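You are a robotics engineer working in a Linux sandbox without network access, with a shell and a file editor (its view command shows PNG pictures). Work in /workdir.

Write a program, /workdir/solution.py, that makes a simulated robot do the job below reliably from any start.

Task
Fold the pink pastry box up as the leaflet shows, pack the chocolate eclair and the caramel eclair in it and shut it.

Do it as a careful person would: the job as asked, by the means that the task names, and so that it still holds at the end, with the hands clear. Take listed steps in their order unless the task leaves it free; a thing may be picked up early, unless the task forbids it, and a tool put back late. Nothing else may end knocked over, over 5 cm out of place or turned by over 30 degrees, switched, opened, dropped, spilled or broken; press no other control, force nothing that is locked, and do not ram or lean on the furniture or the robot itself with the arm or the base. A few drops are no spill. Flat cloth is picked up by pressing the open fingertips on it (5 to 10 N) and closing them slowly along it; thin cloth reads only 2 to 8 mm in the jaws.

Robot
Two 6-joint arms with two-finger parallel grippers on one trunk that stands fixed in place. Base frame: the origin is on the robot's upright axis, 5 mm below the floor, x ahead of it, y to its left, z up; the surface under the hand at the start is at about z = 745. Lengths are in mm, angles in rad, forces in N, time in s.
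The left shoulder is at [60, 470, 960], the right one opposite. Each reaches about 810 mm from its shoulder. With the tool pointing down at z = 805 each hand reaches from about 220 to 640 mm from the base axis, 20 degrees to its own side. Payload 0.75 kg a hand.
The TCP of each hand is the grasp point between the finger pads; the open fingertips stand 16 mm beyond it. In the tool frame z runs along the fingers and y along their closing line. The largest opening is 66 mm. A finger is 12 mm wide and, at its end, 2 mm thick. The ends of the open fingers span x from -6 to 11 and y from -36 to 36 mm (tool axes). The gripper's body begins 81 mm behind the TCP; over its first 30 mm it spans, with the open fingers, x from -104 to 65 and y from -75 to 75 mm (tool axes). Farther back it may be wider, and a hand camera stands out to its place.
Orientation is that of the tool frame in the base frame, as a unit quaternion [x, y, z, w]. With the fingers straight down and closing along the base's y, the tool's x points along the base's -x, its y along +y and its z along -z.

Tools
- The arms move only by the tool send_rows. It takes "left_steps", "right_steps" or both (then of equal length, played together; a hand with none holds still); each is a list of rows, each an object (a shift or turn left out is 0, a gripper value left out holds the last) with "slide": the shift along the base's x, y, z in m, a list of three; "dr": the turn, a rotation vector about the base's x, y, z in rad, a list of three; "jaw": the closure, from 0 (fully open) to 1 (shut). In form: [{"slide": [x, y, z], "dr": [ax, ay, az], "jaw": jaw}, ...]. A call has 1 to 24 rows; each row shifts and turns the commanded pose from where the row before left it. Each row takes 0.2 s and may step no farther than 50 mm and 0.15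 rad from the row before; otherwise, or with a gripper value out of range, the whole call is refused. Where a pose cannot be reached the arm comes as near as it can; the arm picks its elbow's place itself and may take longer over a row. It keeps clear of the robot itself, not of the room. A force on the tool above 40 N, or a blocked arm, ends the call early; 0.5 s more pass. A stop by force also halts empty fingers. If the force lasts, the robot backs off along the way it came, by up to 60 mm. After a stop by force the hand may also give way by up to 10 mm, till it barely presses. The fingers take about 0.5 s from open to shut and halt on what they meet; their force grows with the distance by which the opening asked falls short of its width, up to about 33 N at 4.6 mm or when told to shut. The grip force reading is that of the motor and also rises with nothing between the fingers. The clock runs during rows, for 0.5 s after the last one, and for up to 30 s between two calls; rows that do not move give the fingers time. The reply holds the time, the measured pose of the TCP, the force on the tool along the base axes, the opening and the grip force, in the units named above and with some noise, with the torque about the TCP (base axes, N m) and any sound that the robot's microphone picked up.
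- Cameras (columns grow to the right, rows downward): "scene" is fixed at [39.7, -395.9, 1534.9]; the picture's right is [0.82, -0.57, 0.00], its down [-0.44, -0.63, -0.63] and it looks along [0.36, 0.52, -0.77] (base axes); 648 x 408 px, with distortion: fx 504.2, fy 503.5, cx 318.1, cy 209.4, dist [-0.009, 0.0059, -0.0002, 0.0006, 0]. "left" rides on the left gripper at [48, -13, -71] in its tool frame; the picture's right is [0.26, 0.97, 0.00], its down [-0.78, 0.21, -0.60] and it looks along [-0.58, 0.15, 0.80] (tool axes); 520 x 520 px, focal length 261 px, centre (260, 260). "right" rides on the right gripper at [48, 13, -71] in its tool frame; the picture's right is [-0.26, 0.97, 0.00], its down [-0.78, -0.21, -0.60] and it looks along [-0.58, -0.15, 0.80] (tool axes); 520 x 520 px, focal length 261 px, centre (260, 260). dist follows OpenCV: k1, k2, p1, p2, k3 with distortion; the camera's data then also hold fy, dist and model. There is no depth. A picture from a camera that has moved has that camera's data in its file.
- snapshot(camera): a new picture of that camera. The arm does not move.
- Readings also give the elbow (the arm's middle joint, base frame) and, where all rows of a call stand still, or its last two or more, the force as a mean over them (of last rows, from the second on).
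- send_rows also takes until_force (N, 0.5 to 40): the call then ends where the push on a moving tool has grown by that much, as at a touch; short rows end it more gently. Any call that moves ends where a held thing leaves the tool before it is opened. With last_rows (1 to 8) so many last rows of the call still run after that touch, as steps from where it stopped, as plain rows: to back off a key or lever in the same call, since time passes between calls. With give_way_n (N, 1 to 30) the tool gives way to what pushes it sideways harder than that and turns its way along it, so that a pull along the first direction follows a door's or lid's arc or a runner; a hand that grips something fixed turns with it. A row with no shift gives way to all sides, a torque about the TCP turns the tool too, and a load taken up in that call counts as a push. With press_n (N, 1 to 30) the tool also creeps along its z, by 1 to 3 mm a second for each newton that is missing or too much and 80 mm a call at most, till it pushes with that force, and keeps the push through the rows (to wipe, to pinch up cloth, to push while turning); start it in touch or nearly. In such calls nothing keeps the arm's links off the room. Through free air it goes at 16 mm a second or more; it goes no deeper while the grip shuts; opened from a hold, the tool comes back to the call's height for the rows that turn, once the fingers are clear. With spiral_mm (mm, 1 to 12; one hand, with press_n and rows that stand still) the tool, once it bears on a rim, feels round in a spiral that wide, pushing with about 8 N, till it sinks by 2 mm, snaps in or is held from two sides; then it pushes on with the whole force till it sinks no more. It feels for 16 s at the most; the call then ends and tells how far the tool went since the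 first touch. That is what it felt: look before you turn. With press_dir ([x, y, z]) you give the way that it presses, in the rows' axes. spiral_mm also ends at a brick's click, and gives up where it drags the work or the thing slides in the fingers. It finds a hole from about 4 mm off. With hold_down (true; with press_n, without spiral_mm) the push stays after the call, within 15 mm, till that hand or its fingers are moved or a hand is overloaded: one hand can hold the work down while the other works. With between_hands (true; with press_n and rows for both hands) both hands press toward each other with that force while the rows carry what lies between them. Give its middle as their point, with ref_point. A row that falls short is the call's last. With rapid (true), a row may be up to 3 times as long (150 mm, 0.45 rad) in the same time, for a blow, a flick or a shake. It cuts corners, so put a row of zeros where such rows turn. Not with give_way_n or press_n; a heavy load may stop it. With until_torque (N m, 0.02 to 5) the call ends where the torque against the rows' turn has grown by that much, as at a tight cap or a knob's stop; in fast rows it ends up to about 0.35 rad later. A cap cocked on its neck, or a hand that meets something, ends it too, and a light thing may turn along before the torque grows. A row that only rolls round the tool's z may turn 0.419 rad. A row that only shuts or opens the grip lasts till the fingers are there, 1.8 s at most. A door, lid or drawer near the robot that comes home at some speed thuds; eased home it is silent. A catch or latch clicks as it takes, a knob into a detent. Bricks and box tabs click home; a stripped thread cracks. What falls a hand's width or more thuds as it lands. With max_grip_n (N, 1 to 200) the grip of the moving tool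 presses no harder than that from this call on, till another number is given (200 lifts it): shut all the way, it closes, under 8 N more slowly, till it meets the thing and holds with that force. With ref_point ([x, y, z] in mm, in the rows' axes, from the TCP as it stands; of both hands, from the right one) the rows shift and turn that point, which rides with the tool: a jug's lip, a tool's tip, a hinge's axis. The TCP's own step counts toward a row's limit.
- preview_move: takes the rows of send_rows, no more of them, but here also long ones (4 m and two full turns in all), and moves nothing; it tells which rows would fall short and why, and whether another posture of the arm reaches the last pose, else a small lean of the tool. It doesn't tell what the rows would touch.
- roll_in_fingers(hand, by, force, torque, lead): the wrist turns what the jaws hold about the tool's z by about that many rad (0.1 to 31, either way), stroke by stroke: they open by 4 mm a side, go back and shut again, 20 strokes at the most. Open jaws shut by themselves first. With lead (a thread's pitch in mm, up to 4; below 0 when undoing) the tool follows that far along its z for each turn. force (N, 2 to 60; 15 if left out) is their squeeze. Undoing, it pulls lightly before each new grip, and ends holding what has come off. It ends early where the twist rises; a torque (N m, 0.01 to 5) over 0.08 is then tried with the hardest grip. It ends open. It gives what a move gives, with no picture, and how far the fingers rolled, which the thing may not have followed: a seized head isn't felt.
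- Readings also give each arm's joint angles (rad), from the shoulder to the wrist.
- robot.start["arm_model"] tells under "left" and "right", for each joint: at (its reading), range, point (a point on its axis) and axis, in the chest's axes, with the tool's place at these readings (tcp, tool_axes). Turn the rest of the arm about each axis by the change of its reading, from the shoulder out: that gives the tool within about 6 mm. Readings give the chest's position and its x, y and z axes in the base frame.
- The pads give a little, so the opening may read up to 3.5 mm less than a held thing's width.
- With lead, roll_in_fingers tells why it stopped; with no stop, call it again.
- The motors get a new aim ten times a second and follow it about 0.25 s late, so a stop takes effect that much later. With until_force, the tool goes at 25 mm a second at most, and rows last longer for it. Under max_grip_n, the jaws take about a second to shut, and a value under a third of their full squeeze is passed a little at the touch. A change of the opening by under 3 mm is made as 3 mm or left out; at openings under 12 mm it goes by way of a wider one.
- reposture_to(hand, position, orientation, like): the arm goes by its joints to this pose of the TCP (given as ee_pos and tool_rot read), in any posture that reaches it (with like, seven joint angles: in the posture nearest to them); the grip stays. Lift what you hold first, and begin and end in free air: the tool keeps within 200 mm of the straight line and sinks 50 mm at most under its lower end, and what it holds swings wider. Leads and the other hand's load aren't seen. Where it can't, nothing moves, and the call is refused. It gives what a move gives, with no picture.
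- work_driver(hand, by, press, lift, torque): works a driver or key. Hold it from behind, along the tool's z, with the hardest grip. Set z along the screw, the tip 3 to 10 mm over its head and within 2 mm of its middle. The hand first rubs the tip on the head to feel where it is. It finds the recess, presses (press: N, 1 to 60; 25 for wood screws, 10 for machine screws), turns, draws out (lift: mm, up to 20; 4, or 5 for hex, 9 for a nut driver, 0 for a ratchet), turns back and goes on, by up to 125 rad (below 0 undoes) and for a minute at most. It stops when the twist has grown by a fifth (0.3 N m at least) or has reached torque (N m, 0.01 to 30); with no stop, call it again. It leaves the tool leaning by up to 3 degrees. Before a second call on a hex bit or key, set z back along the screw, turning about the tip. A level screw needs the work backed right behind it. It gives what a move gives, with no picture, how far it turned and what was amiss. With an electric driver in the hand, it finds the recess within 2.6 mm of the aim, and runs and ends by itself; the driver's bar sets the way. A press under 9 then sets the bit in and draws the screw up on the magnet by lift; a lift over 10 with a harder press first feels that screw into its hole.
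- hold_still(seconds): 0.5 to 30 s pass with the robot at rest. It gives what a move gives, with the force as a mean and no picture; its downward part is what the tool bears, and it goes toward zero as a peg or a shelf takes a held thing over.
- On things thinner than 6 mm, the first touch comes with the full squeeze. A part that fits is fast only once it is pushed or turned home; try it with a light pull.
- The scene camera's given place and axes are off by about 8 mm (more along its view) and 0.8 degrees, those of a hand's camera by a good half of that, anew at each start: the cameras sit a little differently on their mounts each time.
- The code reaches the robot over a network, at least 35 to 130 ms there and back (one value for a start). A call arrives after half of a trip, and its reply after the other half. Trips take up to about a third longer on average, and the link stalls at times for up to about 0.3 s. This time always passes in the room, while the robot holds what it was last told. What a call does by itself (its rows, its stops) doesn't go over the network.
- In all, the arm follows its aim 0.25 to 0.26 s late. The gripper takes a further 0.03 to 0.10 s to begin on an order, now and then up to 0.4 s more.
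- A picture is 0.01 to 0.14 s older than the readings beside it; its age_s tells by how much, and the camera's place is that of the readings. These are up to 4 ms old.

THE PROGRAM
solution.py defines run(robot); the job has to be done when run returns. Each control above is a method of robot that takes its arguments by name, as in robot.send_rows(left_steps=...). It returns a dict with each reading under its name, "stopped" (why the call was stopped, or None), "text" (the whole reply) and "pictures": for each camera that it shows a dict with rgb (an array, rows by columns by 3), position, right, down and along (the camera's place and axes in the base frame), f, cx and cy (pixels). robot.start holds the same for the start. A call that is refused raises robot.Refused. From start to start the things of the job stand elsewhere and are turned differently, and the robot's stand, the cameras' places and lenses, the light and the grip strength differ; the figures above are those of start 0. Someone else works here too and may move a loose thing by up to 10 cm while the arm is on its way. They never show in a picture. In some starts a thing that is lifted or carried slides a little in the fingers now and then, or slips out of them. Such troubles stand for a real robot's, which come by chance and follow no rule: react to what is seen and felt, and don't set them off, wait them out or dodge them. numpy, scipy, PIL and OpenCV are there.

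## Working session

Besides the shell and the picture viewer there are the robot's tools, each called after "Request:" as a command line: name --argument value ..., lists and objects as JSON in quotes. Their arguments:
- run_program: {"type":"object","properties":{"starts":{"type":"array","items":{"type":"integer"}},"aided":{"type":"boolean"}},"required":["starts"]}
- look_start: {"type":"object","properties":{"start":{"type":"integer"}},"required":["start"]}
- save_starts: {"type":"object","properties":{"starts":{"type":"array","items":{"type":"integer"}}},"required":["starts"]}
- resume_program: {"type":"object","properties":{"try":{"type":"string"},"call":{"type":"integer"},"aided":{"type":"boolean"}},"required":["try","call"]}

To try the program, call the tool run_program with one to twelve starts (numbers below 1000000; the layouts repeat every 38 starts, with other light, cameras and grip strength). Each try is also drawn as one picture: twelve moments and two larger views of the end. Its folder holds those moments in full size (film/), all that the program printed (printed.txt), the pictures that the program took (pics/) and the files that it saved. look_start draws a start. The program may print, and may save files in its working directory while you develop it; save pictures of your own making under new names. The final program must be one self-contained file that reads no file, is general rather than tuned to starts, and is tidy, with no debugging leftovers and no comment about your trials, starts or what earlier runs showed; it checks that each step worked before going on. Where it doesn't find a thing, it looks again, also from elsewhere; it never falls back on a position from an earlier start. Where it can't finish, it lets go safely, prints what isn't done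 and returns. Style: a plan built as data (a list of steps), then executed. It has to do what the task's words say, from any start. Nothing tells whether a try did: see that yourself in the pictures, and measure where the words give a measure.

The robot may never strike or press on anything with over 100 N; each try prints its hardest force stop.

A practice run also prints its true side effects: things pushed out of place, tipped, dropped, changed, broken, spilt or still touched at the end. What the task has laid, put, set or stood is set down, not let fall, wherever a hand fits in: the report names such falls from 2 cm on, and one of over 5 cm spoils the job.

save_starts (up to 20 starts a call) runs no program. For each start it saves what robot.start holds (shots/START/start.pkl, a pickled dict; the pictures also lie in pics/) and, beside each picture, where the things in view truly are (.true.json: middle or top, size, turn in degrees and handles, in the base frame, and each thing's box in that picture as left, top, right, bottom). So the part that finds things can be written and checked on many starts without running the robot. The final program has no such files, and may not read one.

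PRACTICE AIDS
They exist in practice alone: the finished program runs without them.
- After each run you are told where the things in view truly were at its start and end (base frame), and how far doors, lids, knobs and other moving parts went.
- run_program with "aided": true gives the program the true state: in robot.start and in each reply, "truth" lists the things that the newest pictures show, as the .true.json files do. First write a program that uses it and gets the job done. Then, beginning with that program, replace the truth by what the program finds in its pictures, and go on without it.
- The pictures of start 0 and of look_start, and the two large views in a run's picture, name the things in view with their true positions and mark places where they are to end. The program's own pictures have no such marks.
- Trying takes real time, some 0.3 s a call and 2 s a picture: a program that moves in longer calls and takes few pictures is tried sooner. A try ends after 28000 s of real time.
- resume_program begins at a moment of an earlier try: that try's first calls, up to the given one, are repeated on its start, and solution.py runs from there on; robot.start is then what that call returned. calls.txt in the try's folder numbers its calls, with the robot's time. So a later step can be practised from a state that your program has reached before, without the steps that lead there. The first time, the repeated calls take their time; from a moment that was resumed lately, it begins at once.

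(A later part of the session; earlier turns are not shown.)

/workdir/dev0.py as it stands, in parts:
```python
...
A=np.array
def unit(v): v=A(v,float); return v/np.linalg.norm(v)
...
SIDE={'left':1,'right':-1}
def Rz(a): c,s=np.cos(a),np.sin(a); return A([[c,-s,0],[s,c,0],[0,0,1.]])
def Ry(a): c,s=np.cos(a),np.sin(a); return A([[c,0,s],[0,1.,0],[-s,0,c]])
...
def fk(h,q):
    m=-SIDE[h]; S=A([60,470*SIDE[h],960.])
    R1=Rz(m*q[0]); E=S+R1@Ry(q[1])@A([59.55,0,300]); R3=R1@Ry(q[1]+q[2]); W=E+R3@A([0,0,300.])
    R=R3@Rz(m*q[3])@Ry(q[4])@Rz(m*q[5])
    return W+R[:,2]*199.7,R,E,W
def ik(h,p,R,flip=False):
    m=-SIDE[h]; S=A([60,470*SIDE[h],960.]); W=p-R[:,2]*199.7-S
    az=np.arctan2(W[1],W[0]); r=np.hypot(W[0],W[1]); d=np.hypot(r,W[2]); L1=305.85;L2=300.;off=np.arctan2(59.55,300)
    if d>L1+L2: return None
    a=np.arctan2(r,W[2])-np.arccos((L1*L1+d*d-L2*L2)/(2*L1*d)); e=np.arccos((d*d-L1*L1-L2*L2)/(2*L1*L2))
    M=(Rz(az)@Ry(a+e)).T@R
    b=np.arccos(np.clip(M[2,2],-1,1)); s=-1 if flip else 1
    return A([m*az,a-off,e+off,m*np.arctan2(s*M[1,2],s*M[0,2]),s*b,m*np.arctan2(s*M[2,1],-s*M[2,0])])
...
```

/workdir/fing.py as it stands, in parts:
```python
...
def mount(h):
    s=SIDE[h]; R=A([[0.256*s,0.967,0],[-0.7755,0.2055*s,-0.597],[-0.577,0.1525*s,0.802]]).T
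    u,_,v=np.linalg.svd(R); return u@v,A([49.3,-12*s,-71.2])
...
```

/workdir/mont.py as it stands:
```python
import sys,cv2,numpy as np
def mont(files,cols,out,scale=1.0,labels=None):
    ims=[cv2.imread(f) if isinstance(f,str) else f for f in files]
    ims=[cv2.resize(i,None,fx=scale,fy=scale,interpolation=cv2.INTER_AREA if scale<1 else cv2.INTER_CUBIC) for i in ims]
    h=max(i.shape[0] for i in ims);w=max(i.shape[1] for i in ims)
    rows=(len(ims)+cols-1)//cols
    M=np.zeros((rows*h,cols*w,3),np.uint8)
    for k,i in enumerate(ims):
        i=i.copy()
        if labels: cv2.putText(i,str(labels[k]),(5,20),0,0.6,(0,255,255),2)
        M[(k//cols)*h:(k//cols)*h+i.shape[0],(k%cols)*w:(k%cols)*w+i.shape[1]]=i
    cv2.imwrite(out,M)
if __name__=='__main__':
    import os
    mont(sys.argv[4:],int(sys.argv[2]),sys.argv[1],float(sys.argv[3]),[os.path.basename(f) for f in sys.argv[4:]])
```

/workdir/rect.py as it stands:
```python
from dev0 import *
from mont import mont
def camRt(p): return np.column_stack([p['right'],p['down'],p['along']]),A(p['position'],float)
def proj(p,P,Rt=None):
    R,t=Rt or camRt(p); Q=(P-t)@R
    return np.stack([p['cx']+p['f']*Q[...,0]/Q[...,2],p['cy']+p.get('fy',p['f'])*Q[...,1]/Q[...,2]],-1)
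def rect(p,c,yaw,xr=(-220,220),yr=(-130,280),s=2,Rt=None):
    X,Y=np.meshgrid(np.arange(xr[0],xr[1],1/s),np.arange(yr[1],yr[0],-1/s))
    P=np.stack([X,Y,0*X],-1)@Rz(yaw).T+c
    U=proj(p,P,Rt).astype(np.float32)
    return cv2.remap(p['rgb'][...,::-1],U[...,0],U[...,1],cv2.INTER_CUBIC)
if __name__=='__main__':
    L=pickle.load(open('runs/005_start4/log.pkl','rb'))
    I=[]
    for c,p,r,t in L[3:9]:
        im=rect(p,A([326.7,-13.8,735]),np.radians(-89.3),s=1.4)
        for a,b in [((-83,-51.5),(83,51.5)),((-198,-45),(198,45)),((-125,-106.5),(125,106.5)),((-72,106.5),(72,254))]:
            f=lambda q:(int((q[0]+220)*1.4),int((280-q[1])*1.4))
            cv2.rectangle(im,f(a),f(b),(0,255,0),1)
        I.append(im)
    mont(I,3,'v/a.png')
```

```bash
cd /workdir; cat > flat.py <<'E'
from rect import *
from scipy.ndimage import map_coordinates
HALF=[(0,-96.5),(7,-99.4),(10,-106.5),(80,-106.5),(80,-104.5),(101,-104.5),(125,-89),(125,-58),(120,-53.5),(83,-53.5),(83,-51.5),(138,-51.5),(138,-48),(198,-48),(198,-9),(201,-9),(201,9),(198,9),(198,48),(138,48),(138,51.5),(83,51.5),(83,53.5),(120,53.5),(125,58),(125,89),(101,104.5),(80,104.5),(80,106.5),(72,106.5),(72,109),(86,118),(100,135),(112,158),(112,187),(72,202),(72,206),(67,206),(67,234),(65.5,241.6),(61,248),(54.6,252.5),(47,254),(0,254)]
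def outline(HALF,step=4):
    H=A(HALF,float); O=np.vstack([H,(H*[-1,1])[-2:0:-1]]); P=[];D=[]
    for a,b in zip(O,np.roll(O,-1,0)):
        n=int(np.linalg.norm(b-a)/step)
        for t in (np.arange(n)+.5)/max(n,1): P.append([*(a+(b-a)*t),3]); D.append([*unit(b-a),0])
    P,D=A(P),A(D); N=np.stack([D[:,1],-D[:,0],0*D[:,0]],1)
    k=A([cv2.pointPolygonTest(O.astype(np.float32),tuple((p+5*n)[:2]),False)<0 for p,n in zip(P,N)])
    return O,P[k],D[k],N[k]
def pinks(p):
    I=p['rgb'].astype(np.float32); I=cv2.GaussianBlur(I,(0,0),0.8); R,G,B=I[...,0],I[...,1],I[...,2]
    return R+B-2*G,np.log((R+15)*(B+15)/(G+15)**2),I.mean(2)
def fit(p,Rt,model,mask,rads=(40,25,15,8,4,3,3)):
    _,P0,D,N=model; lin,nor,lum=pinks(p); R,t=Rt; R0,t0=Rt
    for rad in rads:
        v=(t-P0); side=(v*N).sum(1)/v[:,2]; P=P0.copy()
        u=proj(p,P,(R,t)); d=proj(p,P+D*.1,(R,t))-u; d/=np.linalg.norm(d,axis=1)[:,None]; n=np.stack([-d[:,1],d[:,0]],1)
        s=np.arange(-rad-3,rad+3.01,.5); X=u[:,None]+n[:,None]*s[:,None]; g=lambda I,c=0:map_coordinates(I,[X[...,1]-.5,X[...,0]-.5],order=1,cval=c)
        V=g(lin); W=g(nor); bad=g(mask,1)>0.01
        sc=(V[:,4:-8]-V[:,8:-4])*(W[:,:-12]>.2)*(W[:,12:]<.22)*~bad[:,:-12]*~bad[:,12:]
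        k=np.clip(sc.argmax(1),1,sc.shape[1]-2); i=np.arange(len(u)); a,b,c=sc[i,k-1],sc[i,k],sc[i,k+1]
        off=s[k+6]+.5*np.clip(.5*(a-c)/(a-2*b+c-1e-6),-1,1); good=(b>8)&(((P-t)@R)[:,2]>20); q=u+n*off[:,None]
        if good.sum()<10: return None
        for it in range(3):
            f=lambda x:((proj(p,P,(Ro.from_rotvec(x[3:]).as_matrix()@R,t+x[:3]))-q)*n).sum(1)[good]
            r=f(np.zeros(6)); J=np.stack([(f(e*1e-4)-r)/1e-4 for e in np.eye(6)],1); sg=max(rad/6,.5)
            w=1/(1+(r/sg)**2)/sg**2/(1+(np.maximum(side[good],0)*3*3/sg)**2)
            Pm=np.diag(1/A([30,30,30,.1,.1,.1])**2); H=J.T@(J*w[:,None])+Pm
            x=-np.linalg.solve(H,J.T@(w*r)+Pm@np.r_[t-t0,Ro.from_matrix(R@R0.T).as_rotvec()]); R=Ro.from_rotvec(x[3:]).as_matrix()@R; t=t+x[:3]
    return (R,t),H,good.sum(),np.median(np.abs(r[side[good]<0])) if (side[good]<0).any() else 9
def truepose(st):
    import json,glob
    K={'back wall':(0,79),'front wall':(0,-79),'left inner wall':(-171.7,0),'right inner wall':(171.7,0),'lid':(0,156.4)}
    for s,n in((-1,'left'),(1,'right')): K.update({n+' back ear':(102.25*s,77.65),n+' front ear':(102.25*s,-77.65),n+' outer wall':(111*s,0),n+' wall top':(141.85*s,0),n+' lid wing':(91.7*s,157.1)})
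    T={t['name'][16:]:t for f in glob.glob(f'shots/{st}/pics/*.true.json') for t in json.load(open(f))['things'] if t['name'].startswith('pink')}
    a=A([complex(*K[k]) for k in K if k in T]); b=A([complex(*T[k]['centre'][:2]) for k in K if k in T])
    yaw=np.angle(((b-b.mean())*np.conj(a-a.mean())).sum()); c=b.mean()-a.mean()*np.exp(1j*yaw)
    return A([c.real,c.imag,T['']['foot_top_z'][0]]),yaw
if __name__=='__main__':
    model=outline(HALF); acc=0;wt=0; out={}
    for st in(4,7,36):
        L=pickle.load(open(f'runs/006_start{st}/log.pkl','rb')); c,yaw=truepose(st); Rb=Rz(yaw)
        for h,LL in(('left',L[:45]),('right',L[54:99])):
            mask=cv2.dilate((np.percentile([p['rgb'].mean(2) for _,p,_,_ in LL],80,axis=0)<55).astype(np.float32),np.ones((5,5))); res=[]
            for _,p,r,_ in LL:
                R,t=camRt(p); o=fit(p,(Rb.T@R,Rb.T@(t-c)),model,mask)
                res.append((o,{k:v for k,v in r.items() if k!='truth'}))
                if o and o[2]>100 and o[3]<.5:
                    kw=dict(xr=(-210,210),yr=(-115,265),s=4,Rt=o[0])
                    im=rect(p,A([0,0,3]),0,**kw).astype(np.float32); w=rect({**p,'rgb':np.dstack([1-mask]*3)},A([0,0,3]),0,**kw)>.99
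                    acc=acc+im*w; wt=wt+w
            out[st,h]=res; print(st,h,[(int(o[2]),float(round(o[3],1))) if o else None for o,_ in res][:14])
    pickle.dump(out,open('flat.pkl','wb'))
    im=((acc+acc[:,::-1])/(wt+wt[:,::-1]+1e-6)).astype(np.uint8); cv2.imwrite('v/mean.png',im)
    O=model[0]; cv2.polylines(im,[np.int32(np.stack([(O[:,0]+210)*4,(265-O[:,1])*4],1))],True,(0,255,0),1)
    cv2.imwrite('v/a.png',im[:,800:])
E
time python3 flat.py
```

```text
4 left [(188, 0.4), (266, 0.5), (230, 0.4), (263, 0.4), (244, 0.5), (193, 0.3), (256, 0.4), (152, 0.4), (170, 0.3), (250, 0.4), (155, 0.4), (144, 0.3), (203, 0.5), (154, 0.4)]
4 right [(234, 0.4), (144, 0.3), (216, 0.4), (134, 0.4), (80, 0.3), (135, 0.3), (190, 0.4), (192, 0.3), (161, 0.4), (147, 0.4), (211, 0.3), (142, 0.4), (124, 0.4), (291, 0.4)]
7 left [(157, 0.3), (282, 0.5), (235, 0.5), (235, 0.5), (256, 0.3), (211, 0.3), (264, 0.3), (153, 0.5), (169, 0.3), (209, 0.6), (158, 0.6), (139, 0.4), (161, 0.6), (184, 0.4)]
7 right [(221, 0.4), (219, 0.4), (143, 0.3), (237, 0.4), (140, 0.4), (99, 0.5), (154, 0.4), (257, 0.5), (157, 0.4), (158, 0.6), (296, 0.3), (152, 0.4), (124, 0.5), (307, 0.4)]
36 left [(160, 0.4), (266, 0.3), (254, 0.5), (250, 0.4), (261, 0.4), (204, 0.4), (264, 0.3), (166, 0.3), (177, 0.3), (220, 0.5), (163, 0.4), (141, 0.3), (188, 0.4), (153, 0.6)]
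36 right [(222, 0.4), (201, 0.4), (140, 0.4), (195, 0.4), (116, 0.3), (87, 0.3), (142, 0.4), (210, 0.5), (179, 0.4), (154, 0.4), (154, 0.5), (277, 0.3), (145, 0.4), (118, 0.5)]
real	1m15.844s
user	1m13.814s
sys	0m12.276s
```

View /workdir/v/a.png

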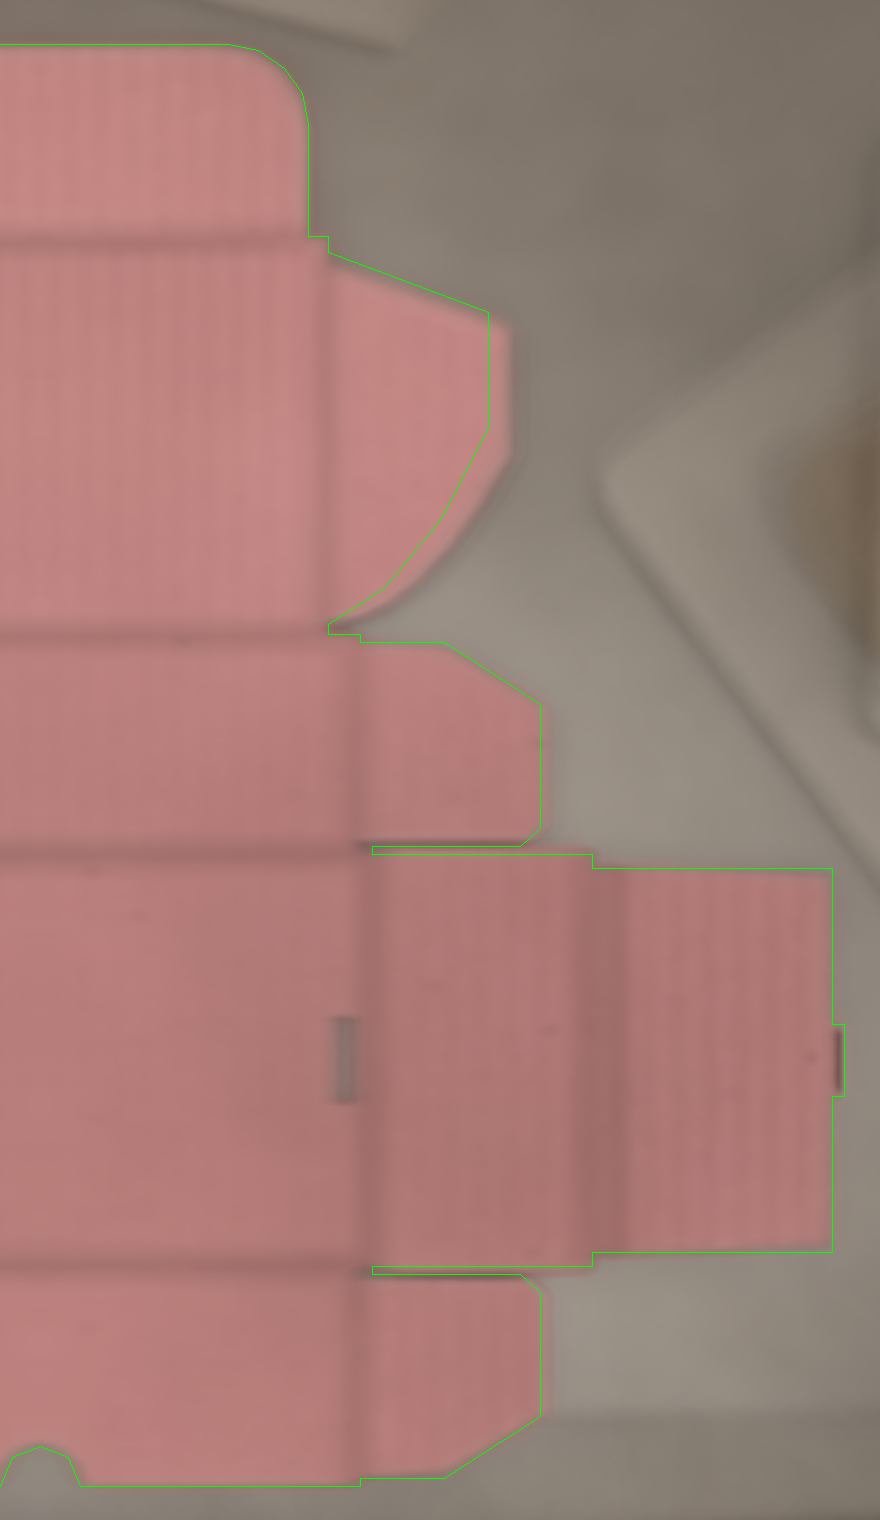

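```bash
cd /workdir; python3 - <<'E'
import re
s=open('flat.py').read()
s=re.sub(r'HALF=\[.*?\]\n',"HALF=[(0,-96.5),(3.8,-97.3),(7,-99.4),(9.2,-102.7),(10,-106.5),(80,-106.5),(80,-104.5),(101,-104.5),(127,-88),(127,-60),(122,-55),(83,-55),(83,-53),(138,-53),(138,-48.2),(198,-47),(198,-9),(201,-9),(201,9),(198,9),(198,47),(138,48.2),(138,53),(83,53),(83,55),(122,55),(127,60),(127,88),(101,104.5),(80,104.5),(80,106.5),(72,106.5),(72,108),(83,111),(94,119),(106,133),(118,152),(118,184),(72,200),(72,206),(67,206),(67,234),(65.5,241.6),(61,248),(54.6,252.5),(47,254),(0,254)]\n",s,1)
s=s.replace("    return (R,t),H,good.sum()","    fit.dbg=(P[good],r,side[good],np.linalg.norm(proj(p,P+N,(R,t))-u,axis=1)[good])\n    return (R,t),H,good.sum()")
open('flat.py','w').write(s)
E
cat > flat2.py <<'E'
from flat import *
import flat
out=pickle.load(open('flat.pkl','rb')); H=A(HALF,float)
data=[]
for st in(4,7,36):
    L=pickle.load(open(f'runs/006_start{st}/log.pkl','rb'))
    for h,LL in(('left',L[:45]),('right',L[54:99])):
        mask=cv2.dilate((np.percentile([p['rgb'].mean(2) for _,p,_,_ in LL],80,axis=0)<55).astype(np.float32),np.ones((5,5)))
        for i,(_,p,r,_) in enumerate(LL): data.append((st,h,i,p,mask))
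for it in range(4):
    model=outline(H,3); D=[]
    for st,h,i,p,mask in data:
        o,r=out[st,h][i]
        if not o: continue
        o=fit(p,o[0],model,mask,(5,3,3)); out[st,h][i]=(o,r)
        if o and o[2]>100: D.append(np.column_stack(fit.dbg))
    D=np.vstack(D); D=D[D[:,4]<0]; D[:,0]=abs(D[:,0]); print(np.median(abs(D[:,3])))
    rows=[];rhs=[]
    for k,(a,b) in enumerate(zip(H,H[1:])):
        d=unit(b-a); n=A([d[1],-d[0]]); t=(D[:,:2]-a)@d/np.linalg.norm(b-a); on=(abs((D[:,:2]-a)@n)<.01)&(t>0)&(t<1)
        for lo,hi in((0,.5),(.5,1)):
            m=on&(t>=lo)&(t<=hi)
            if m.sum()>20:
                row=np.zeros(H.shape); tt=t[m].mean(); row[k]=n*(1-tt); row[k+1]=n*tt; rows.append(row.ravel()); rhs.append(-np.median(D[m,3]/D[m,5]))
    J=A(rows)
    if it<3: H=H+np.linalg.solve(J.T@J+.05*np.eye(H.size),J.T@A(rhs)).reshape(-1,2); H[[0,-1],0]=0
print([tuple(v) for v in H.round(1).tolist()])
pickle.dump(out,open('flat.pkl','wb'))
acc=0;wt=0
for st,h,i,p,mask in data[::2]:
    o,r=out[st,h][i]
    if o and o[2]>150:
        kw=dict(xr=(-210,210),yr=(-115,265),s=2,Rt=o[0]); im=rect(p,A([0,0,3]),0,**kw).astype(np.float32).mean(2); w=rect({**p,'rgb':np.dstack([1-mask]*3)},A([0,0,3]),0,**kw)[...,0]>.99; acc=acc+im*w; wt=wt+w
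im=acc/(wt+1e-6)
from scipy.ndimage import gaussian_filter1d as gf
col=gf(im[:,340:500].mean(1),2,order=2); row=gf(im[450:500].mean(0),2,order=2)
print([265-(np.argmax(col[int((265-y)*2)-8:int((265-y)*2)+9])+int((265-y)*2)-8)/2 for y in(-51.5,51.5,106.5,206)])
print([(np.argmax(row[int((210+y)*2)-6:int((210+y)*2)+7])+int((210+y)*2)-6)/2-210 for y in(-145,-138,-83,83,138,145)])
E
time python3 flat2.py
```

```text
0.24013007145843945
0.13482633862439436
0.1137485996691344
0.10813131432403777
[(0.0, -95.9), (4.1, -96.4), (7.5, -98.9), (10.0, -102.4), (10.4, -106.6), (80.0, -106.5), (80.0, -104.5), (102.0, -103.1), (127.3, -88.7), (127.3, -58.9), (122.4, -54.6), (83.0, -55.0), (83.0, -53.0), (138.7, -52.9), (138.7, -48.9), (198.1, -45.9), (198.1, -9.1), (200.3, -9.1), (200.4, 9.2), (198.1, 9.2), (198.0, 46.0), (138.7, 49.0), (138.7, 53.0), (83.0, 53.0), (83.0, 55.0), (122.3, 54.7), (127.2, 59.0), (127.2, 88.7), (101.9, 103.1), (80.0, 104.4), (80.0, 106.5), (72.0, 106.5), (71.8, 108.8), (83.6, 112.1), (94.1, 119.0), (106.5, 132.7), (117.8, 151.3), (117.7, 183.4), (72.9, 199.2), (71.9, 206.1), (67.3, 206.1), (67.2, 233.7), (65.4, 241.4), (60.8, 248.0), (54.5, 252.4), (46.5, 254.4), (0.0, 254.5)]
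[np.float64(-51.5), np.float64(51.0), np.float64(105.5), np.float64(204.5)]
[np.float64(-145.0), np.float64(-137.0), np.float64(-81.5), np.float64(84.0), np.float64(139.0), np.float64(145.5)]<stdin>:3: DeprecationWarning: 'count' is passed as positional argument

real	0m32.113s
user	0m31.228s
sys	0m2.759s
```

```bash
cd /workdir; cat > ident.py <<'E'
from flat import *
from fing import mount
from scipy.optimize import least_squares
np.set_printoptions(suppress=True,linewidth=200)
out=pickle.load(open('flat.pkl','rb')); m,C=pickle.load(open('fing.pkl','rb'))
def axes(h,q):
    s=-SIDE[h]; R1=Rz(s*q[0]); R3=R1@Ry(q[1]+q[2]); R4=R3@Rz(s*q[3]); R5=R4@Ry(q[4])
    return A([[0,0,s],R1[:,1],R1[:,1],s*R3[:,2],R4[:,1],s*R5[:,2]])
def grav(h,q):
    P,R,E,W=fk(h,q); S=A([60,470*SIDE[h],960.]); ax=axes(h,q); piv=[S,S,E,W,W,W]
    ms=[(.8,S+(E-S)*.7,1),(.75,E+(W-E)*.55,2),(.75,W+R@A([-12,0,75]),5)]
    return A([sum(np.cross(c-piv[j],[0,0,-9.81*mm])@ax[j] for mm,c,k in ms if j<=k) for j in range(6)])/1000
if __name__=='__main__':
  for (st,h),res in out.items():
    c,yaw=truepose(st); Rb=Rz(yaw); cm=C[2*st+(h=='right')]; Rm,tm=mount(h); Rm=Ro.from_rotvec(cm[3:]).as_matrix()@Rm; tm=tm+cm[:3]
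    Q=[];DQ=[];DIR=[];G=[];LAG=[]; prev=None;DP=[]
    for o,r in res:
        pr,Rr=A(r[h+'_ee_pos']),Ro.from_quat(r[h+'_tool_rot']).as_matrix(); q=ik(h,pr,Rr); qc=ik(h,*r['cmd'][h])
        if o and o[2]>130 and o[3]<.2 and prev is not None:
            R=Rb@o[0][0]@Rm.T; p=Rb@o[0][1]+c-R@tm; qt=ik(h,p,R)
            if qt is not None: Q.append(q); DQ.append(qt-q); DIR.append(np.sign(qc-prev)); G.append(grav(h,q)); LAG.append(qc-q); DP.append(np.r_[p-pr,np.degrees(Ro.from_matrix(Rr.T@R).as_rotvec())])
        prev=qc
    Q,DQ,DIR,G,LAG,DP=map(A,(Q,DQ,DIR,G,LAG,DP)); print(st,h,len(Q),'mount',cm.round(3),'dp',DP.mean(0).round(1),DP.std(0).round(1))
    for nm,Y in(('err',DQ),('lag',LAG)):
        o=[]
        for j in range(6):
            X=np.c_[np.ones(len(Q)),DIR[:,j],G[:,j]]; k=np.linalg.lstsq(X,Y[:,j]*1000,rcond=None)[0]; o.append(f'{k.round(1)}±{np.std(X@k-Y[:,j]*1000):.1f}')
        print(' ',nm,*o)
E
python3 ident.py
```

```text
4 left 44 mount [-5.41   2.212  4.103  0.005 -0.01  -0.005] dp [-0.9 -3.2  1.3  0.5 -0.3 -3.6] [3.2 2.1 1.6 1.7 1.7 0.6]
  err [-7.1 -0.6  0. ]±3.4 [15.4 -0.3 -3.7]±7.7 [ 7.2 -4.9  3.6]±17.2 [42.6  0.4 -9.3]±4.0 [-32.4  -2.1  48.6]±8.9 [  38.4   -2.7 -146.8]±6.3
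  lag [2.2 1.3 0. ]±7.2 [ 70.2  21.4 -10.6]±19.1 [15.7  2.7 -2.5]±39.3 [-0.5  7.9 -5.4]±22.4 [-37.4   6.6 172.7]±32.5 [  -1.5   -6.2 -375.9]±18.9
4 right 43 mount [-0.823  0.249  7.491  0.009 -0.004 -0.006] dp [-1.2  3.7 -1.5 -0.2 -0.2 -1.3] [2.5 2.1 2.5 1.8 1.5 0.5]
  err [21.2 -0.9  0. ]±3.5 [13.1  0.6 -1.6]±5.2 [ 53.4  -2.4 -16.6]±9.2 [-43.5  -0.1   1.7]±2.8 [-17.    0.7  45.2]±3.0 [16.  -2.2 62.1]±4.0
  lag [-2.4  0.8  0. ]±5.3 [21.2 19.2 -4.9]±11.3 [2.1 4.2 1.3]±17.4 [  4.9   2.  -14.5]±21.1 [-19.4   1.7  72.3]±19.4 [ -9.5  -5.4 356.8]±17.1
7 left 42 mount [-1.898  5.312  4.271 -0.007 -0.002 -0.004] dp [ 1.1 -1.6 -4.2 -0.5  0.4  0.9] [2.3 1.5 1.7 1.8 2.2 0.8]
  err [19.8 -1.5  0. ]±3.3 [ 9.9  0.6 -0. ]±7.0 [ 79.   -1.6 -25.8]±12.5 [-58.7  -1.3   1.9]±4.7 [-11.7   1.6  28.8]±6.4 [26.2 -2.7 83.6]±6.1
  lag [1.8 2.8 0. ]±7.0 [ 71.7  22.7 -10.9]±14.1 [31.1  4.3 -7.4]±26.6 [ 0.4 10.5 21.6]±21.1 [-39.5  10.1 193.4]±24.9 [   1.8   -2.5 -535.2]±18.6
7 right 44 mount [ 6.44   1.817  2.039 -0.005  0.009 -0.005] dp [-0.5  0.8  0.9  0.   0.   2.3] [2.3 1.6 1.1 1.2 1.2 0.4]
  err [-8.6  0.4  0. ]±2.4 [17.1  0.2 -3. ]±4.4 [15.9 -3.1 -3.1]±9.6 [ 34.1  -0.4 -15.7]±3.5 [-5.8 -0.9 11. ]±3.8 [15.9 -1.1 80.1]±5.9
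  lag [0.2 3.  0. ]±4.9 [30.1 19.  -6.7]±8.8 [5.6 6.6 1. ]±15.6 [  4.    3.4 -32.1]±20.6 [-17.7   2.3  53.6]±18.2 [ -4.8  -4.7 291.2]±17.7
36 left 43 mount [-0.699 -4.083 -2.208 -0.006  0.001 -0.008] dp [ 1.4 -1.8 -3.8 -0.6  0.4  1.9] [2.9 2.3 2.4 2.1 2.5 1. ]
  err [20.4 -2.2  0. ]±4.0 [24.5  0.6 -0.2]±12.8 [ 89.1  -1.3 -36.9]±23.6 [-62.1  -0.5  26.6]±3.8 [19.3  3.  60.7]±12.2 [10.4 -1.6 97.7]±7.5
  lag [0.9 0.7 0. ]±8.5 [ 77.2  16.8 -11.7]±22.3 [ 67.7  -3.2 -15.3]±41.7 [ 0.9 12.7  0.3]±32.4 [-43.1   7.1 230.3]±33.4 [   2.8   -3.9 -753.8]±28.4
36 right 43 mount [-3.205  8.366 -7.211  0.001  0.007 -0.003] dp [-0.1  0.4  2.4 -0.   0.3  3.1] [2.8 1.8 1.8 1.9 2.  0.6]
  err [-16.   -0.7   0. ]±3.5 [42.  -0.2 -7.5]±13.1 [ 50.3 -10.4  -9.7]±29.8 [54.3 -0.1  7.8]±4.2 [-15.3  -4.4  47.9]±14.5 [16.5 -4.2 46.7]±5.0
  lag [0.6 1.9 0. ]±5.7 [ 56.7  19.2 -10.6]±15.2 [ 58.2  -4.7 -14.1]±31.3 [ 4.2  0.4 -8.7]±21.1 [-19.1  -4.8 107.2]±19.6 [ -3.6  -5.8 213.7]±16.0
```

```bash
cd /workdir; awk 'NR%9==1' runs/006_start4/out.txt | cut -c1-130; cat > ident2.py <<'E'
from ident import *
def build(st,h):
    D=[];prev=None
    for o,r in out[st,h]:
        pr,Rr=A(r[h+'_ee_pos']),Ro.from_quat(r[h+'_tool_rot']).as_matrix(); q=ik(h,pr,Rr)
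        if o and o[2]>110 and o[3]<.2 and prev is not None: D.append((q,np.sign(q-prev),grav(h,q),o[0],o[1]))
        prev=q
    return D
for st,h in out:
    c,yaw=truepose(st); cm=C[2*st+(h=='right')]; Rm0,tm0=mount(h); D=build(st,h)
    for name,use in(('off',[]),('+comp',[1]),('+comp+gsign',[1,2]),('+comp+gsign+dir',[1,2,3]),('all',[1,2,3,4])):
        def f(x,ev=False):
            x=x.reshape(-1,6); r=[];E=[]
            Rm=Ro.from_rotvec(cm[3:]+x[5,3:]).as_matrix()@Rm0; tm=tm0+cm[:3]+x[5,:3]*1000
            Rb=Ro.from_rotvec(x[4,3:]).as_matrix()@Rz(yaw); cb=c+x[4,:3]*1000
            for q,d,g,(R,t),H in D:
                p,Rt,_,_=fk(h,q+x[0]+x[1]*g+x[2]*np.tanh(g/A([1,.2,.2,.1,.1,.05]))+x[3]*d); Rc=Rb.T@Rt@Rm; tc=Rb.T@(p+Rt@tm-cb)
                e=np.r_[tc-t,Ro.from_matrix(Rc@R.T).as_rotvec()]; Cv=np.linalg.inv(H)+np.diag([.2**2]*3+[.001**2]*3)
                r.append(np.linalg.cholesky(np.linalg.inv(Cv)).T@e); E.append(e)
            if ev: return A(E),np.mean(np.square(r))
            pr=np.ones_like(x)*1e5; pr[[0,5]+use]=10
            return np.r_[np.ravel(r),(x*pr).ravel()]
        s=least_squares(f,np.zeros(36),x_scale=.01,max_nfev=8); E,ch=f(s.x,True)
        print(st,h,name,'chi',round(ch,1),(E.std(0)*[1,1,1,57,57,57]).round(2))
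    print(*(s.x.reshape(-1,6)*1000).round(1))
E
python3 ident2.py
```

```text
 left t 6.1 p [327.   68.9 868.6] err [-4.2  3.6 -7.4] rerr [2.2 0.2 0.5] F [5.3, -5.2, -3.1] gap 66.0 q [0.834, 0.332, 0.0, 1.943
 left t 39.4 p [418.1  79.8 912.7] err [ -4.3   5.4 -17.4] rerr [3.  1.4 0.3] F [0.0, -1.7, -4.7] gap 66.0 q [0.635, 0.494, 0.0, 1
 left t 70.6 p [360.   26.4 883.1] err [-3.7  4.8  4.6] rerr [ 1.8 -0.   0.8] F [-4.7, 7.8, -0.9] gap 66.0 q [1.073, 0.546, 0.0, 1
 left t 108.0 p [289.8 -10.  875.1] err [-1.6  4.8  5.5] rerr [ 2.4 -0.2  0.8] F [-2.0, 4.7, 0.4] gap 66.0 q [1.155, 0.679, 0.0, 1
 left t 142.9 p [285.4 -33.6 858.5] err [-1.7  3.9  4.8] rerr [-0.7  1.2  0.3] F [-4.3, 11.4, -0.1] gap 66.0 q [1.152, 0.949, 0.0,
 left t 173.9 p [326.2  -9.6 787. ] err [-0.8  4.4  9. ] rerr [ 0.   1.7 -0.1] F [-1.0, 0.9, 2.5] gap 66.0 q [1.018, 0.792, 0.0, 1
 right t 197.0 p [ 357.2 -194.9  904.1] err [-0.2 -0.9  6.7] rerr [ 0.7 -0.3 -0.1] F [0.9, -0.4, 3.3] gap 66.0 q [0.452, 0.134, 0.
 right t 233.2 p [381.3 -71.2 852.4] err [-2.9 -1.7 -8. ] rerr [-0.4  0.4  0. ] F [2.4, 3.3, -0.3] gap 66.0 q [0.777, 0.518, 0.0, 
 right t 269.0 p [ 305.8 -110.6  909. ] err [ -1.5   0.3 -10.3] rerr [-0.9  2.   0. ] F [5.0, 5.2, -1.1] gap 66.0 q [0.834, 0.255,
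 right t 315.9 p [ 295.4 -108.   855.9] err [ -3.3  -3.2 -10.4] rerr [-3.   1.2 -1. ] F [3.2, 5.9, -2.7] gap 66.0 q [1.15, 0.368, 
 right t 362.7 p [312.8 -23.6 877.5] err [ -2.8  -3.3 -16.2] rerr [-3.5  1.3 -0.2] F [4.1, 8.7, -1.9] gap 66.0 q [1.086, 0.588, 0.
 right t 420.2 p [323.  -18.  781.3] err [-4.  -4.   3.3] rerr [-0.2  0.9 -0.2] F [-3.5, -4.4, 2.2] gap 66.0 q [1.0, 0.723, 0.0, 1
4 left off chi 4.6 [0.98 0.59 0.73 0.08 0.09 0.08]
4 left +comp chi 3.2 [0.95 0.63 0.5  0.08 0.14 0.07]
4 left +comp+gsign chi 3.2 [0.94 0.63 0.51 0.08 0.14 0.07]
4 left +comp+gsign+dir chi 3.0 [0.93 0.62 0.5  0.08 0.14 0.07]
4 left all chi 1.2 [0.56 0.41 0.29 0.06 0.09 0.06]
[ -6.    1.8  -2.7  38.9 -21.6  17.4] [  0.   -0.    0.4   7.6  12.2 -20.6] [ 0.   1.8 -2.7 -1.1 -1.1  0.9] [ 0.1 -0.   0.  -0.2  0.2 -0.2] [ 2.3 -2.7 -2.7  2.5 -2.4 -6.4] [ -2.4  -0.7   1.7   1.5   0.7 -17.4]
4 right off chi 1.4 [0.42 0.58 0.26 0.14 0.06 0.05]
4 right +comp chi 1.3 [0.43 0.56 0.23 0.12 0.06 0.06]
4 right +comp+gsign chi 1.3 [0.43 0.56 0.23 0.12 0.06 0.06]
4 right +comp+gsign+dir chi 1.3 [0.42 0.56 0.24 0.12 0.06 0.06]
4 right all chi 0.3 [0.2  0.25 0.18 0.06 0.04 0.05]
[  8.9  -0.5  -0.4 -45.  -15.9   5.2] [ 0.  -0.   0.3  2.7  3.2 31.8] [ 0.  -0.5 -0.4  0.1 -0.3 -1.8] [-0.   0.1  0.1 -0.   0.1  0.2] [ 6.1 -2.8  0.5  2.7 -3.7 -5.4] [-2.1  0.2  1.5 -0.9  0.2  5.1]
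7 left off chi 2.7 [0.58 0.44 0.47 0.11 0.11 0.09]
7 left +comp chi 2.5 [0.56 0.45 0.46 0.12 0.1  0.08]
7 left +comp+gsign chi 2.5 [0.56 0.45 0.46 0.12 0.1  0.08]
7 left +comp+gsign+dir chi 2.4 [0.54 0.44 0.45 0.12 0.1  0.08]
7 left all chi 0.9 [0.41 0.39 0.31 0.09 0.09 0.06]
[  9.8   3.8   4.3 -51.3 -16.2  10.9] [ -0.   -0.1  -0.2   2.9  -2.3 -67.8] [-0.   3.8  4.3 -0.   0.4  3.9] [-0.2  0.  -0.1 -0.   0.  -0.1] [ 1.6  3.1 -2.9 -1.2  5.6  8.2] [ -2.1  -0.5   1.2   0.8   0.  -10.9]
7 right off chi 2.7 [0.63 0.36 0.53 0.09 0.1  0.09]
7 right +comp chi 2.0 [0.62 0.34 0.51 0.07 0.12 0.07]
7 right +comp+gsign chi 1.9 [0.61 0.33 0.5  0.08 0.12 0.07]
7 right +comp+gsign+dir chi 1.9 [0.59 0.34 0.5  0.08 0.11 0.07]
7 right all chi 0.6 [0.36 0.32 0.25 0.07 0.09 0.05]
[-5.6 -1.3 -4.3 28.2  1.8  9. ] [ 0.   0.   0.7 -4.2  2.8 60.9] [-0.  -1.3 -4.3  1.4 -0.2 -2.8] [-0.1  0.  -0.   0.   0.2  0. ] [ 1.   1.6  1.4 -1.2 -5.7  5.6] [-2.1  0.5  1.2 -0.4 -1.9  8.9]
36 left off chi 5.0 [0.83 0.86 0.51 0.1  0.14 0.09]
36 left +comp chi 3.8 [0.83 0.86 0.41 0.15 0.14 0.08]
36 left +comp+gsign chi 3.8 [0.83 0.86 0.41 0.15 0.14 0.08]
36 left +comp+gsign+dir chi 3.5 [0.81 0.82 0.39 0.14 0.14 0.08]
36 left all chi 1.2 [0.59 0.44 0.31 0.07 0.1  0.06]
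[  9.7   2.1  -3.1 -61.4  15.3   3.1] [ -0.    0.   -1.7  -3.5  -2.2 -29.9] [ 0.   2.1 -3.1 -0.1  0.4  2.2] [-0.2 -0.2  0.3 -0.1  0.4  0.4] [ 3.6  3.3  3.3 -7.5 -5.   7. ] [-2.  -0.1  1.4  0.   0.8 -3.1]
36 right off chi 10.8 [0.58 0.78 1.37 0.2  0.23 0.14]
36 right +comp chi 8.6 [0.6  0.73 1.24 0.17 0.22 0.13]
36 right +comp+gsign chi 8.5 [0.6  0.73 1.24 0.17 0.22 0.13]
36 right +comp+gsign+dir chi 8.3 [0.56 0.78 1.23 0.17 0.22 0.12]
36 right all chi 5.0 [0.45 0.61 1.03 0.17 0.2  0.06]
[ -7.5 -10.9   3.2  42.4  -1.9  11. ] [ -0.    0.7  -4.  -16.6   7.5  21. ] [  0.  -10.9   3.2   1.5  -1.2   0.6] [-0.1 -0.1 -0.4 -0.1  0.3  0.3] [  2.6   5.1   8.9   6.7 -16.9   7.2] [-2.1  0.6  0.1  0.1  1.1 10.9]
```

```bash
cd /workdir; cat > ident3.py <<'E'
from ident import *
for st,h in [(4,'left')]:
    prev=None
    for o,r in out[st,h][:22]:
        q=q6(r[h+'_joint angles']); qc=ik(h,*r['cmd'][h])
        if prev is not None: print(q.round(2),((qc-q)*1000).round(0),(qc-prev).round(2))
        prev=qc
for st,h in out:
    R=out[st,h]; Q=A([q6(r[h+'_joint angles']) for o,r in R]); CM=[r['cmd'][h] for o,r in R]; QC=A([ik(h,*c) for c in CM])
    def f(x):
        x=x.reshape(-1,6); E=[]
        for i in range(1,len(Q)):
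            d=np.tanh((Q[i]-Q[i-1])/.01); p,Rr,_,_=fk(h,Q[i]+x[0]+x[1]*d+x[2]*grav(h,Q[i]))
            E.append(np.r_[p+x[3,:3]*1000-CM[i][0],Ro.from_matrix(Ro.from_rotvec(x[4,3:]).as_matrix()@Rr@Ro.from_rotvec(x[3,3:]).as_matrix()@CM[i][1].T).as_rotvec()*200])
        f.E=A(E); return np.r_[np.ravel(E),x.ravel()*30]
    s=least_squares(f,np.zeros(30),loss='soft_l1'); print(st,h,*(s.x.reshape(-1,6)*1000).round(0),f.E.std(0).round(1))
E
python3 ident3.py
```

```text
[ 0.94  0.33  1.44  0.1   1.36 -0.57] [ 16. -18.   8. -30. -37.  13.] [ 0.14 -0.01 -0.48 -0.85  0.81 -1.84]
[0.96 0.63 0.93 0.02 1.66 0.22] [ 11.  20. -19. -20.  -2.  11.] [ 0.01  0.33 -0.54 -0.07  0.34  0.79]
[0.82 0.33 1.55 0.4  1.25 0.91] [  1. -13.  -7.   3.   0.  -4.] [-0.15 -0.33  0.63  0.4  -0.41  0.68]
[ 0.94  0.41  1.37  0.01  1.3  -1.1 ] [ 15.   0.  19. -27. -53.  16.] [ 0.13  0.1  -0.15 -0.41  0.   -1.99]
[ 0.47  0.48  1.62  0.8   1.15 -1.11] [  9.  11.  15.  -1. -44.  -4.] [-0.48  0.07  0.24  0.82 -0.14 -0.04]
[ 0.89  0.67  1.06 -0.07  1.51 -1.23] [  9.  -5.  29. -24. -56.  10.] [ 0.43  0.17 -0.55 -0.89  0.35 -0.1 ]
[ 0.99  0.75  1.02 -0.09  1.53  0.13] [ 10.  24. -25. -21.  -1.  13.] [ 0.1   0.11 -0.1  -0.02  0.08  1.36]
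[ 0.64  0.59  1.46  0.56  1.02 -1.5 ] [  5. -36.  24.   8. -58. -11.] [-0.36 -0.22  0.49  0.68 -0.57 -1.65]
[0.64 0.49 1.48 0.65 0.98 2.03] [ -5. -19. -12.  40.  -2. -33.] [-0.01 -0.08 -0.01  0.13  0.02  3.51]
[0.92 0.72 1.   0.17 1.3  1.99] [ -4.  30. -37.  20.   8. -16.] [ 0.29  0.28 -0.5  -0.51  0.33 -0.03]
[1.04 0.54 1.38 0.08 1.22 1.49] [ -1.  -9. -17.  11.   9.  -9.] [ 0.13 -0.23  0.4  -0.1  -0.08 -0.49]
[0.82 0.57 1.39 0.27 0.89 2.5 ] [-11.  21.   1.  46. -27. -36.] [-0.24  0.07  0.02  0.22 -0.36  0.98]
[ 0.93  0.75  0.96  0.11  1.42 -0.66] [ 13.  11.  -5. -26. -27.  10.] [ 0.14  0.17 -0.43 -0.24  0.53 -3.12]
[ 0.84 -0.01  2.19  0.42  0.52  0.83] [ -0.   3.  -2.  13. -13. -13.] [-0.1  -0.77  1.23  0.35 -0.88  1.46]
[1.08 0.41 1.62 0.1  0.83 1.83] [ -9.  30. -29.  27.   3. -24.] [ 0.23  0.45 -0.59 -0.31  0.32  0.99]
[0.84 0.4  1.45 0.12 1.22 0.35] [  9. -17. -19. -20.  -3.  14.] [-0.22 -0.06 -0.16 -0.03  0.39 -1.44]
[ 1.12  0.44  1.74 -0.46  0.7  -1.02] [  9.  18.  22. -65. -50.  62.] [ 0.28  0.08  0.33 -0.62 -0.57 -1.32]
[ 1.07  0.55  1.42 -0.33  0.94 -2.91] [ -8.   8.   5.  17. -47. -15.] [-0.06  0.09 -0.33  0.21  0.25 -1.96]
[ 1.03  0.65  1.21  0.07  1.34 -0.39] [  9.  13.  -8. -21. -24.  15.] [-0.03  0.11 -0.22  0.37  0.42  2.55]
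[ 1.02  0.46  1.46 -0.18  1.15 -1.75] [  0. -40.  40. -11. -68.   8.] [-0.02 -0.24  0.29 -0.25 -0.24 -1.36]
[ 0.76  0.19  1.78  0.19  1.07 -1.97] [  0. -34.  43.   4. -71.  -8.] [-0.26 -0.26  0.32  0.39 -0.08 -0.23]
4 left [ 0. -9. 10. -1.  0. -1.] [ 2. 22.  7.  2.  2.  3.] [ -0.  -2.  -7. -31. -11.   1.] [ -1.   0. -15. -23.  12.   1.] [ 0.  0. -0.  6.  6.  2.] [0.6 0.8 1.4 0.7 0.6 0.5]
4 right [ -2. -10.  -5.  -1.  -1.  -0.] [ 2. 20.  6.  2.  3.  3.] [-0. -2.  1. -7. -8. -1.] [ 1.  1. -7.  7. 17. -0.] [-0. -0. -0.  0.  0.  2.] [0.8 0.6 1.6 0.7 0.6 0.4]
7 left [ 0.  3. -4. -3. -1.  0.] [ 3. 20.  6.  2.  2.  3.] [  0.  -4.  -1. -20.  -8.  -2.] [  0.  -1. -14. -23.  11.  -0.] [ 0. -0.  0.  1.  4.  0.] [0.6 0.8 1.1 0.5 0.5 0.6]
7 right [ 3. -9. -1. -2. -1.  0.] [ 3. 17.  7.  2.  2.  3.] [ -0.  -2.   0. -13. -12. -15.] [ 1.  0. -6.  7. 16.  0.] [ 0.  0.  0.  3.  1. -5.] [0.6 0.5 2.  0.7 0.7 0.6]
36 left [ 1. -9. 11.  2. -0.  1.] [ 3. 18.  4.  3.  2.  4.] [  0.  -3.  -5. -13. -15.  10.] [  1.   0. -15. -23.  17.  -1.] [ 0. -0.  0.  3.  0. -0.] [0.6 0.8 3.  1.7 2.  1.3]
36 right [ 2. -0. -6. -2. -2.  1.] [ 3. 18.  6.  1.  4.  4.] [  0.  -3.   2. -11.  -1.  13.] [ 1.  1. -3. 11. 14.  1.] [-0. -0. -0.  5. -1.  0.] [0.7 0.6 2.5 0.9 0.7 0.6]
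```

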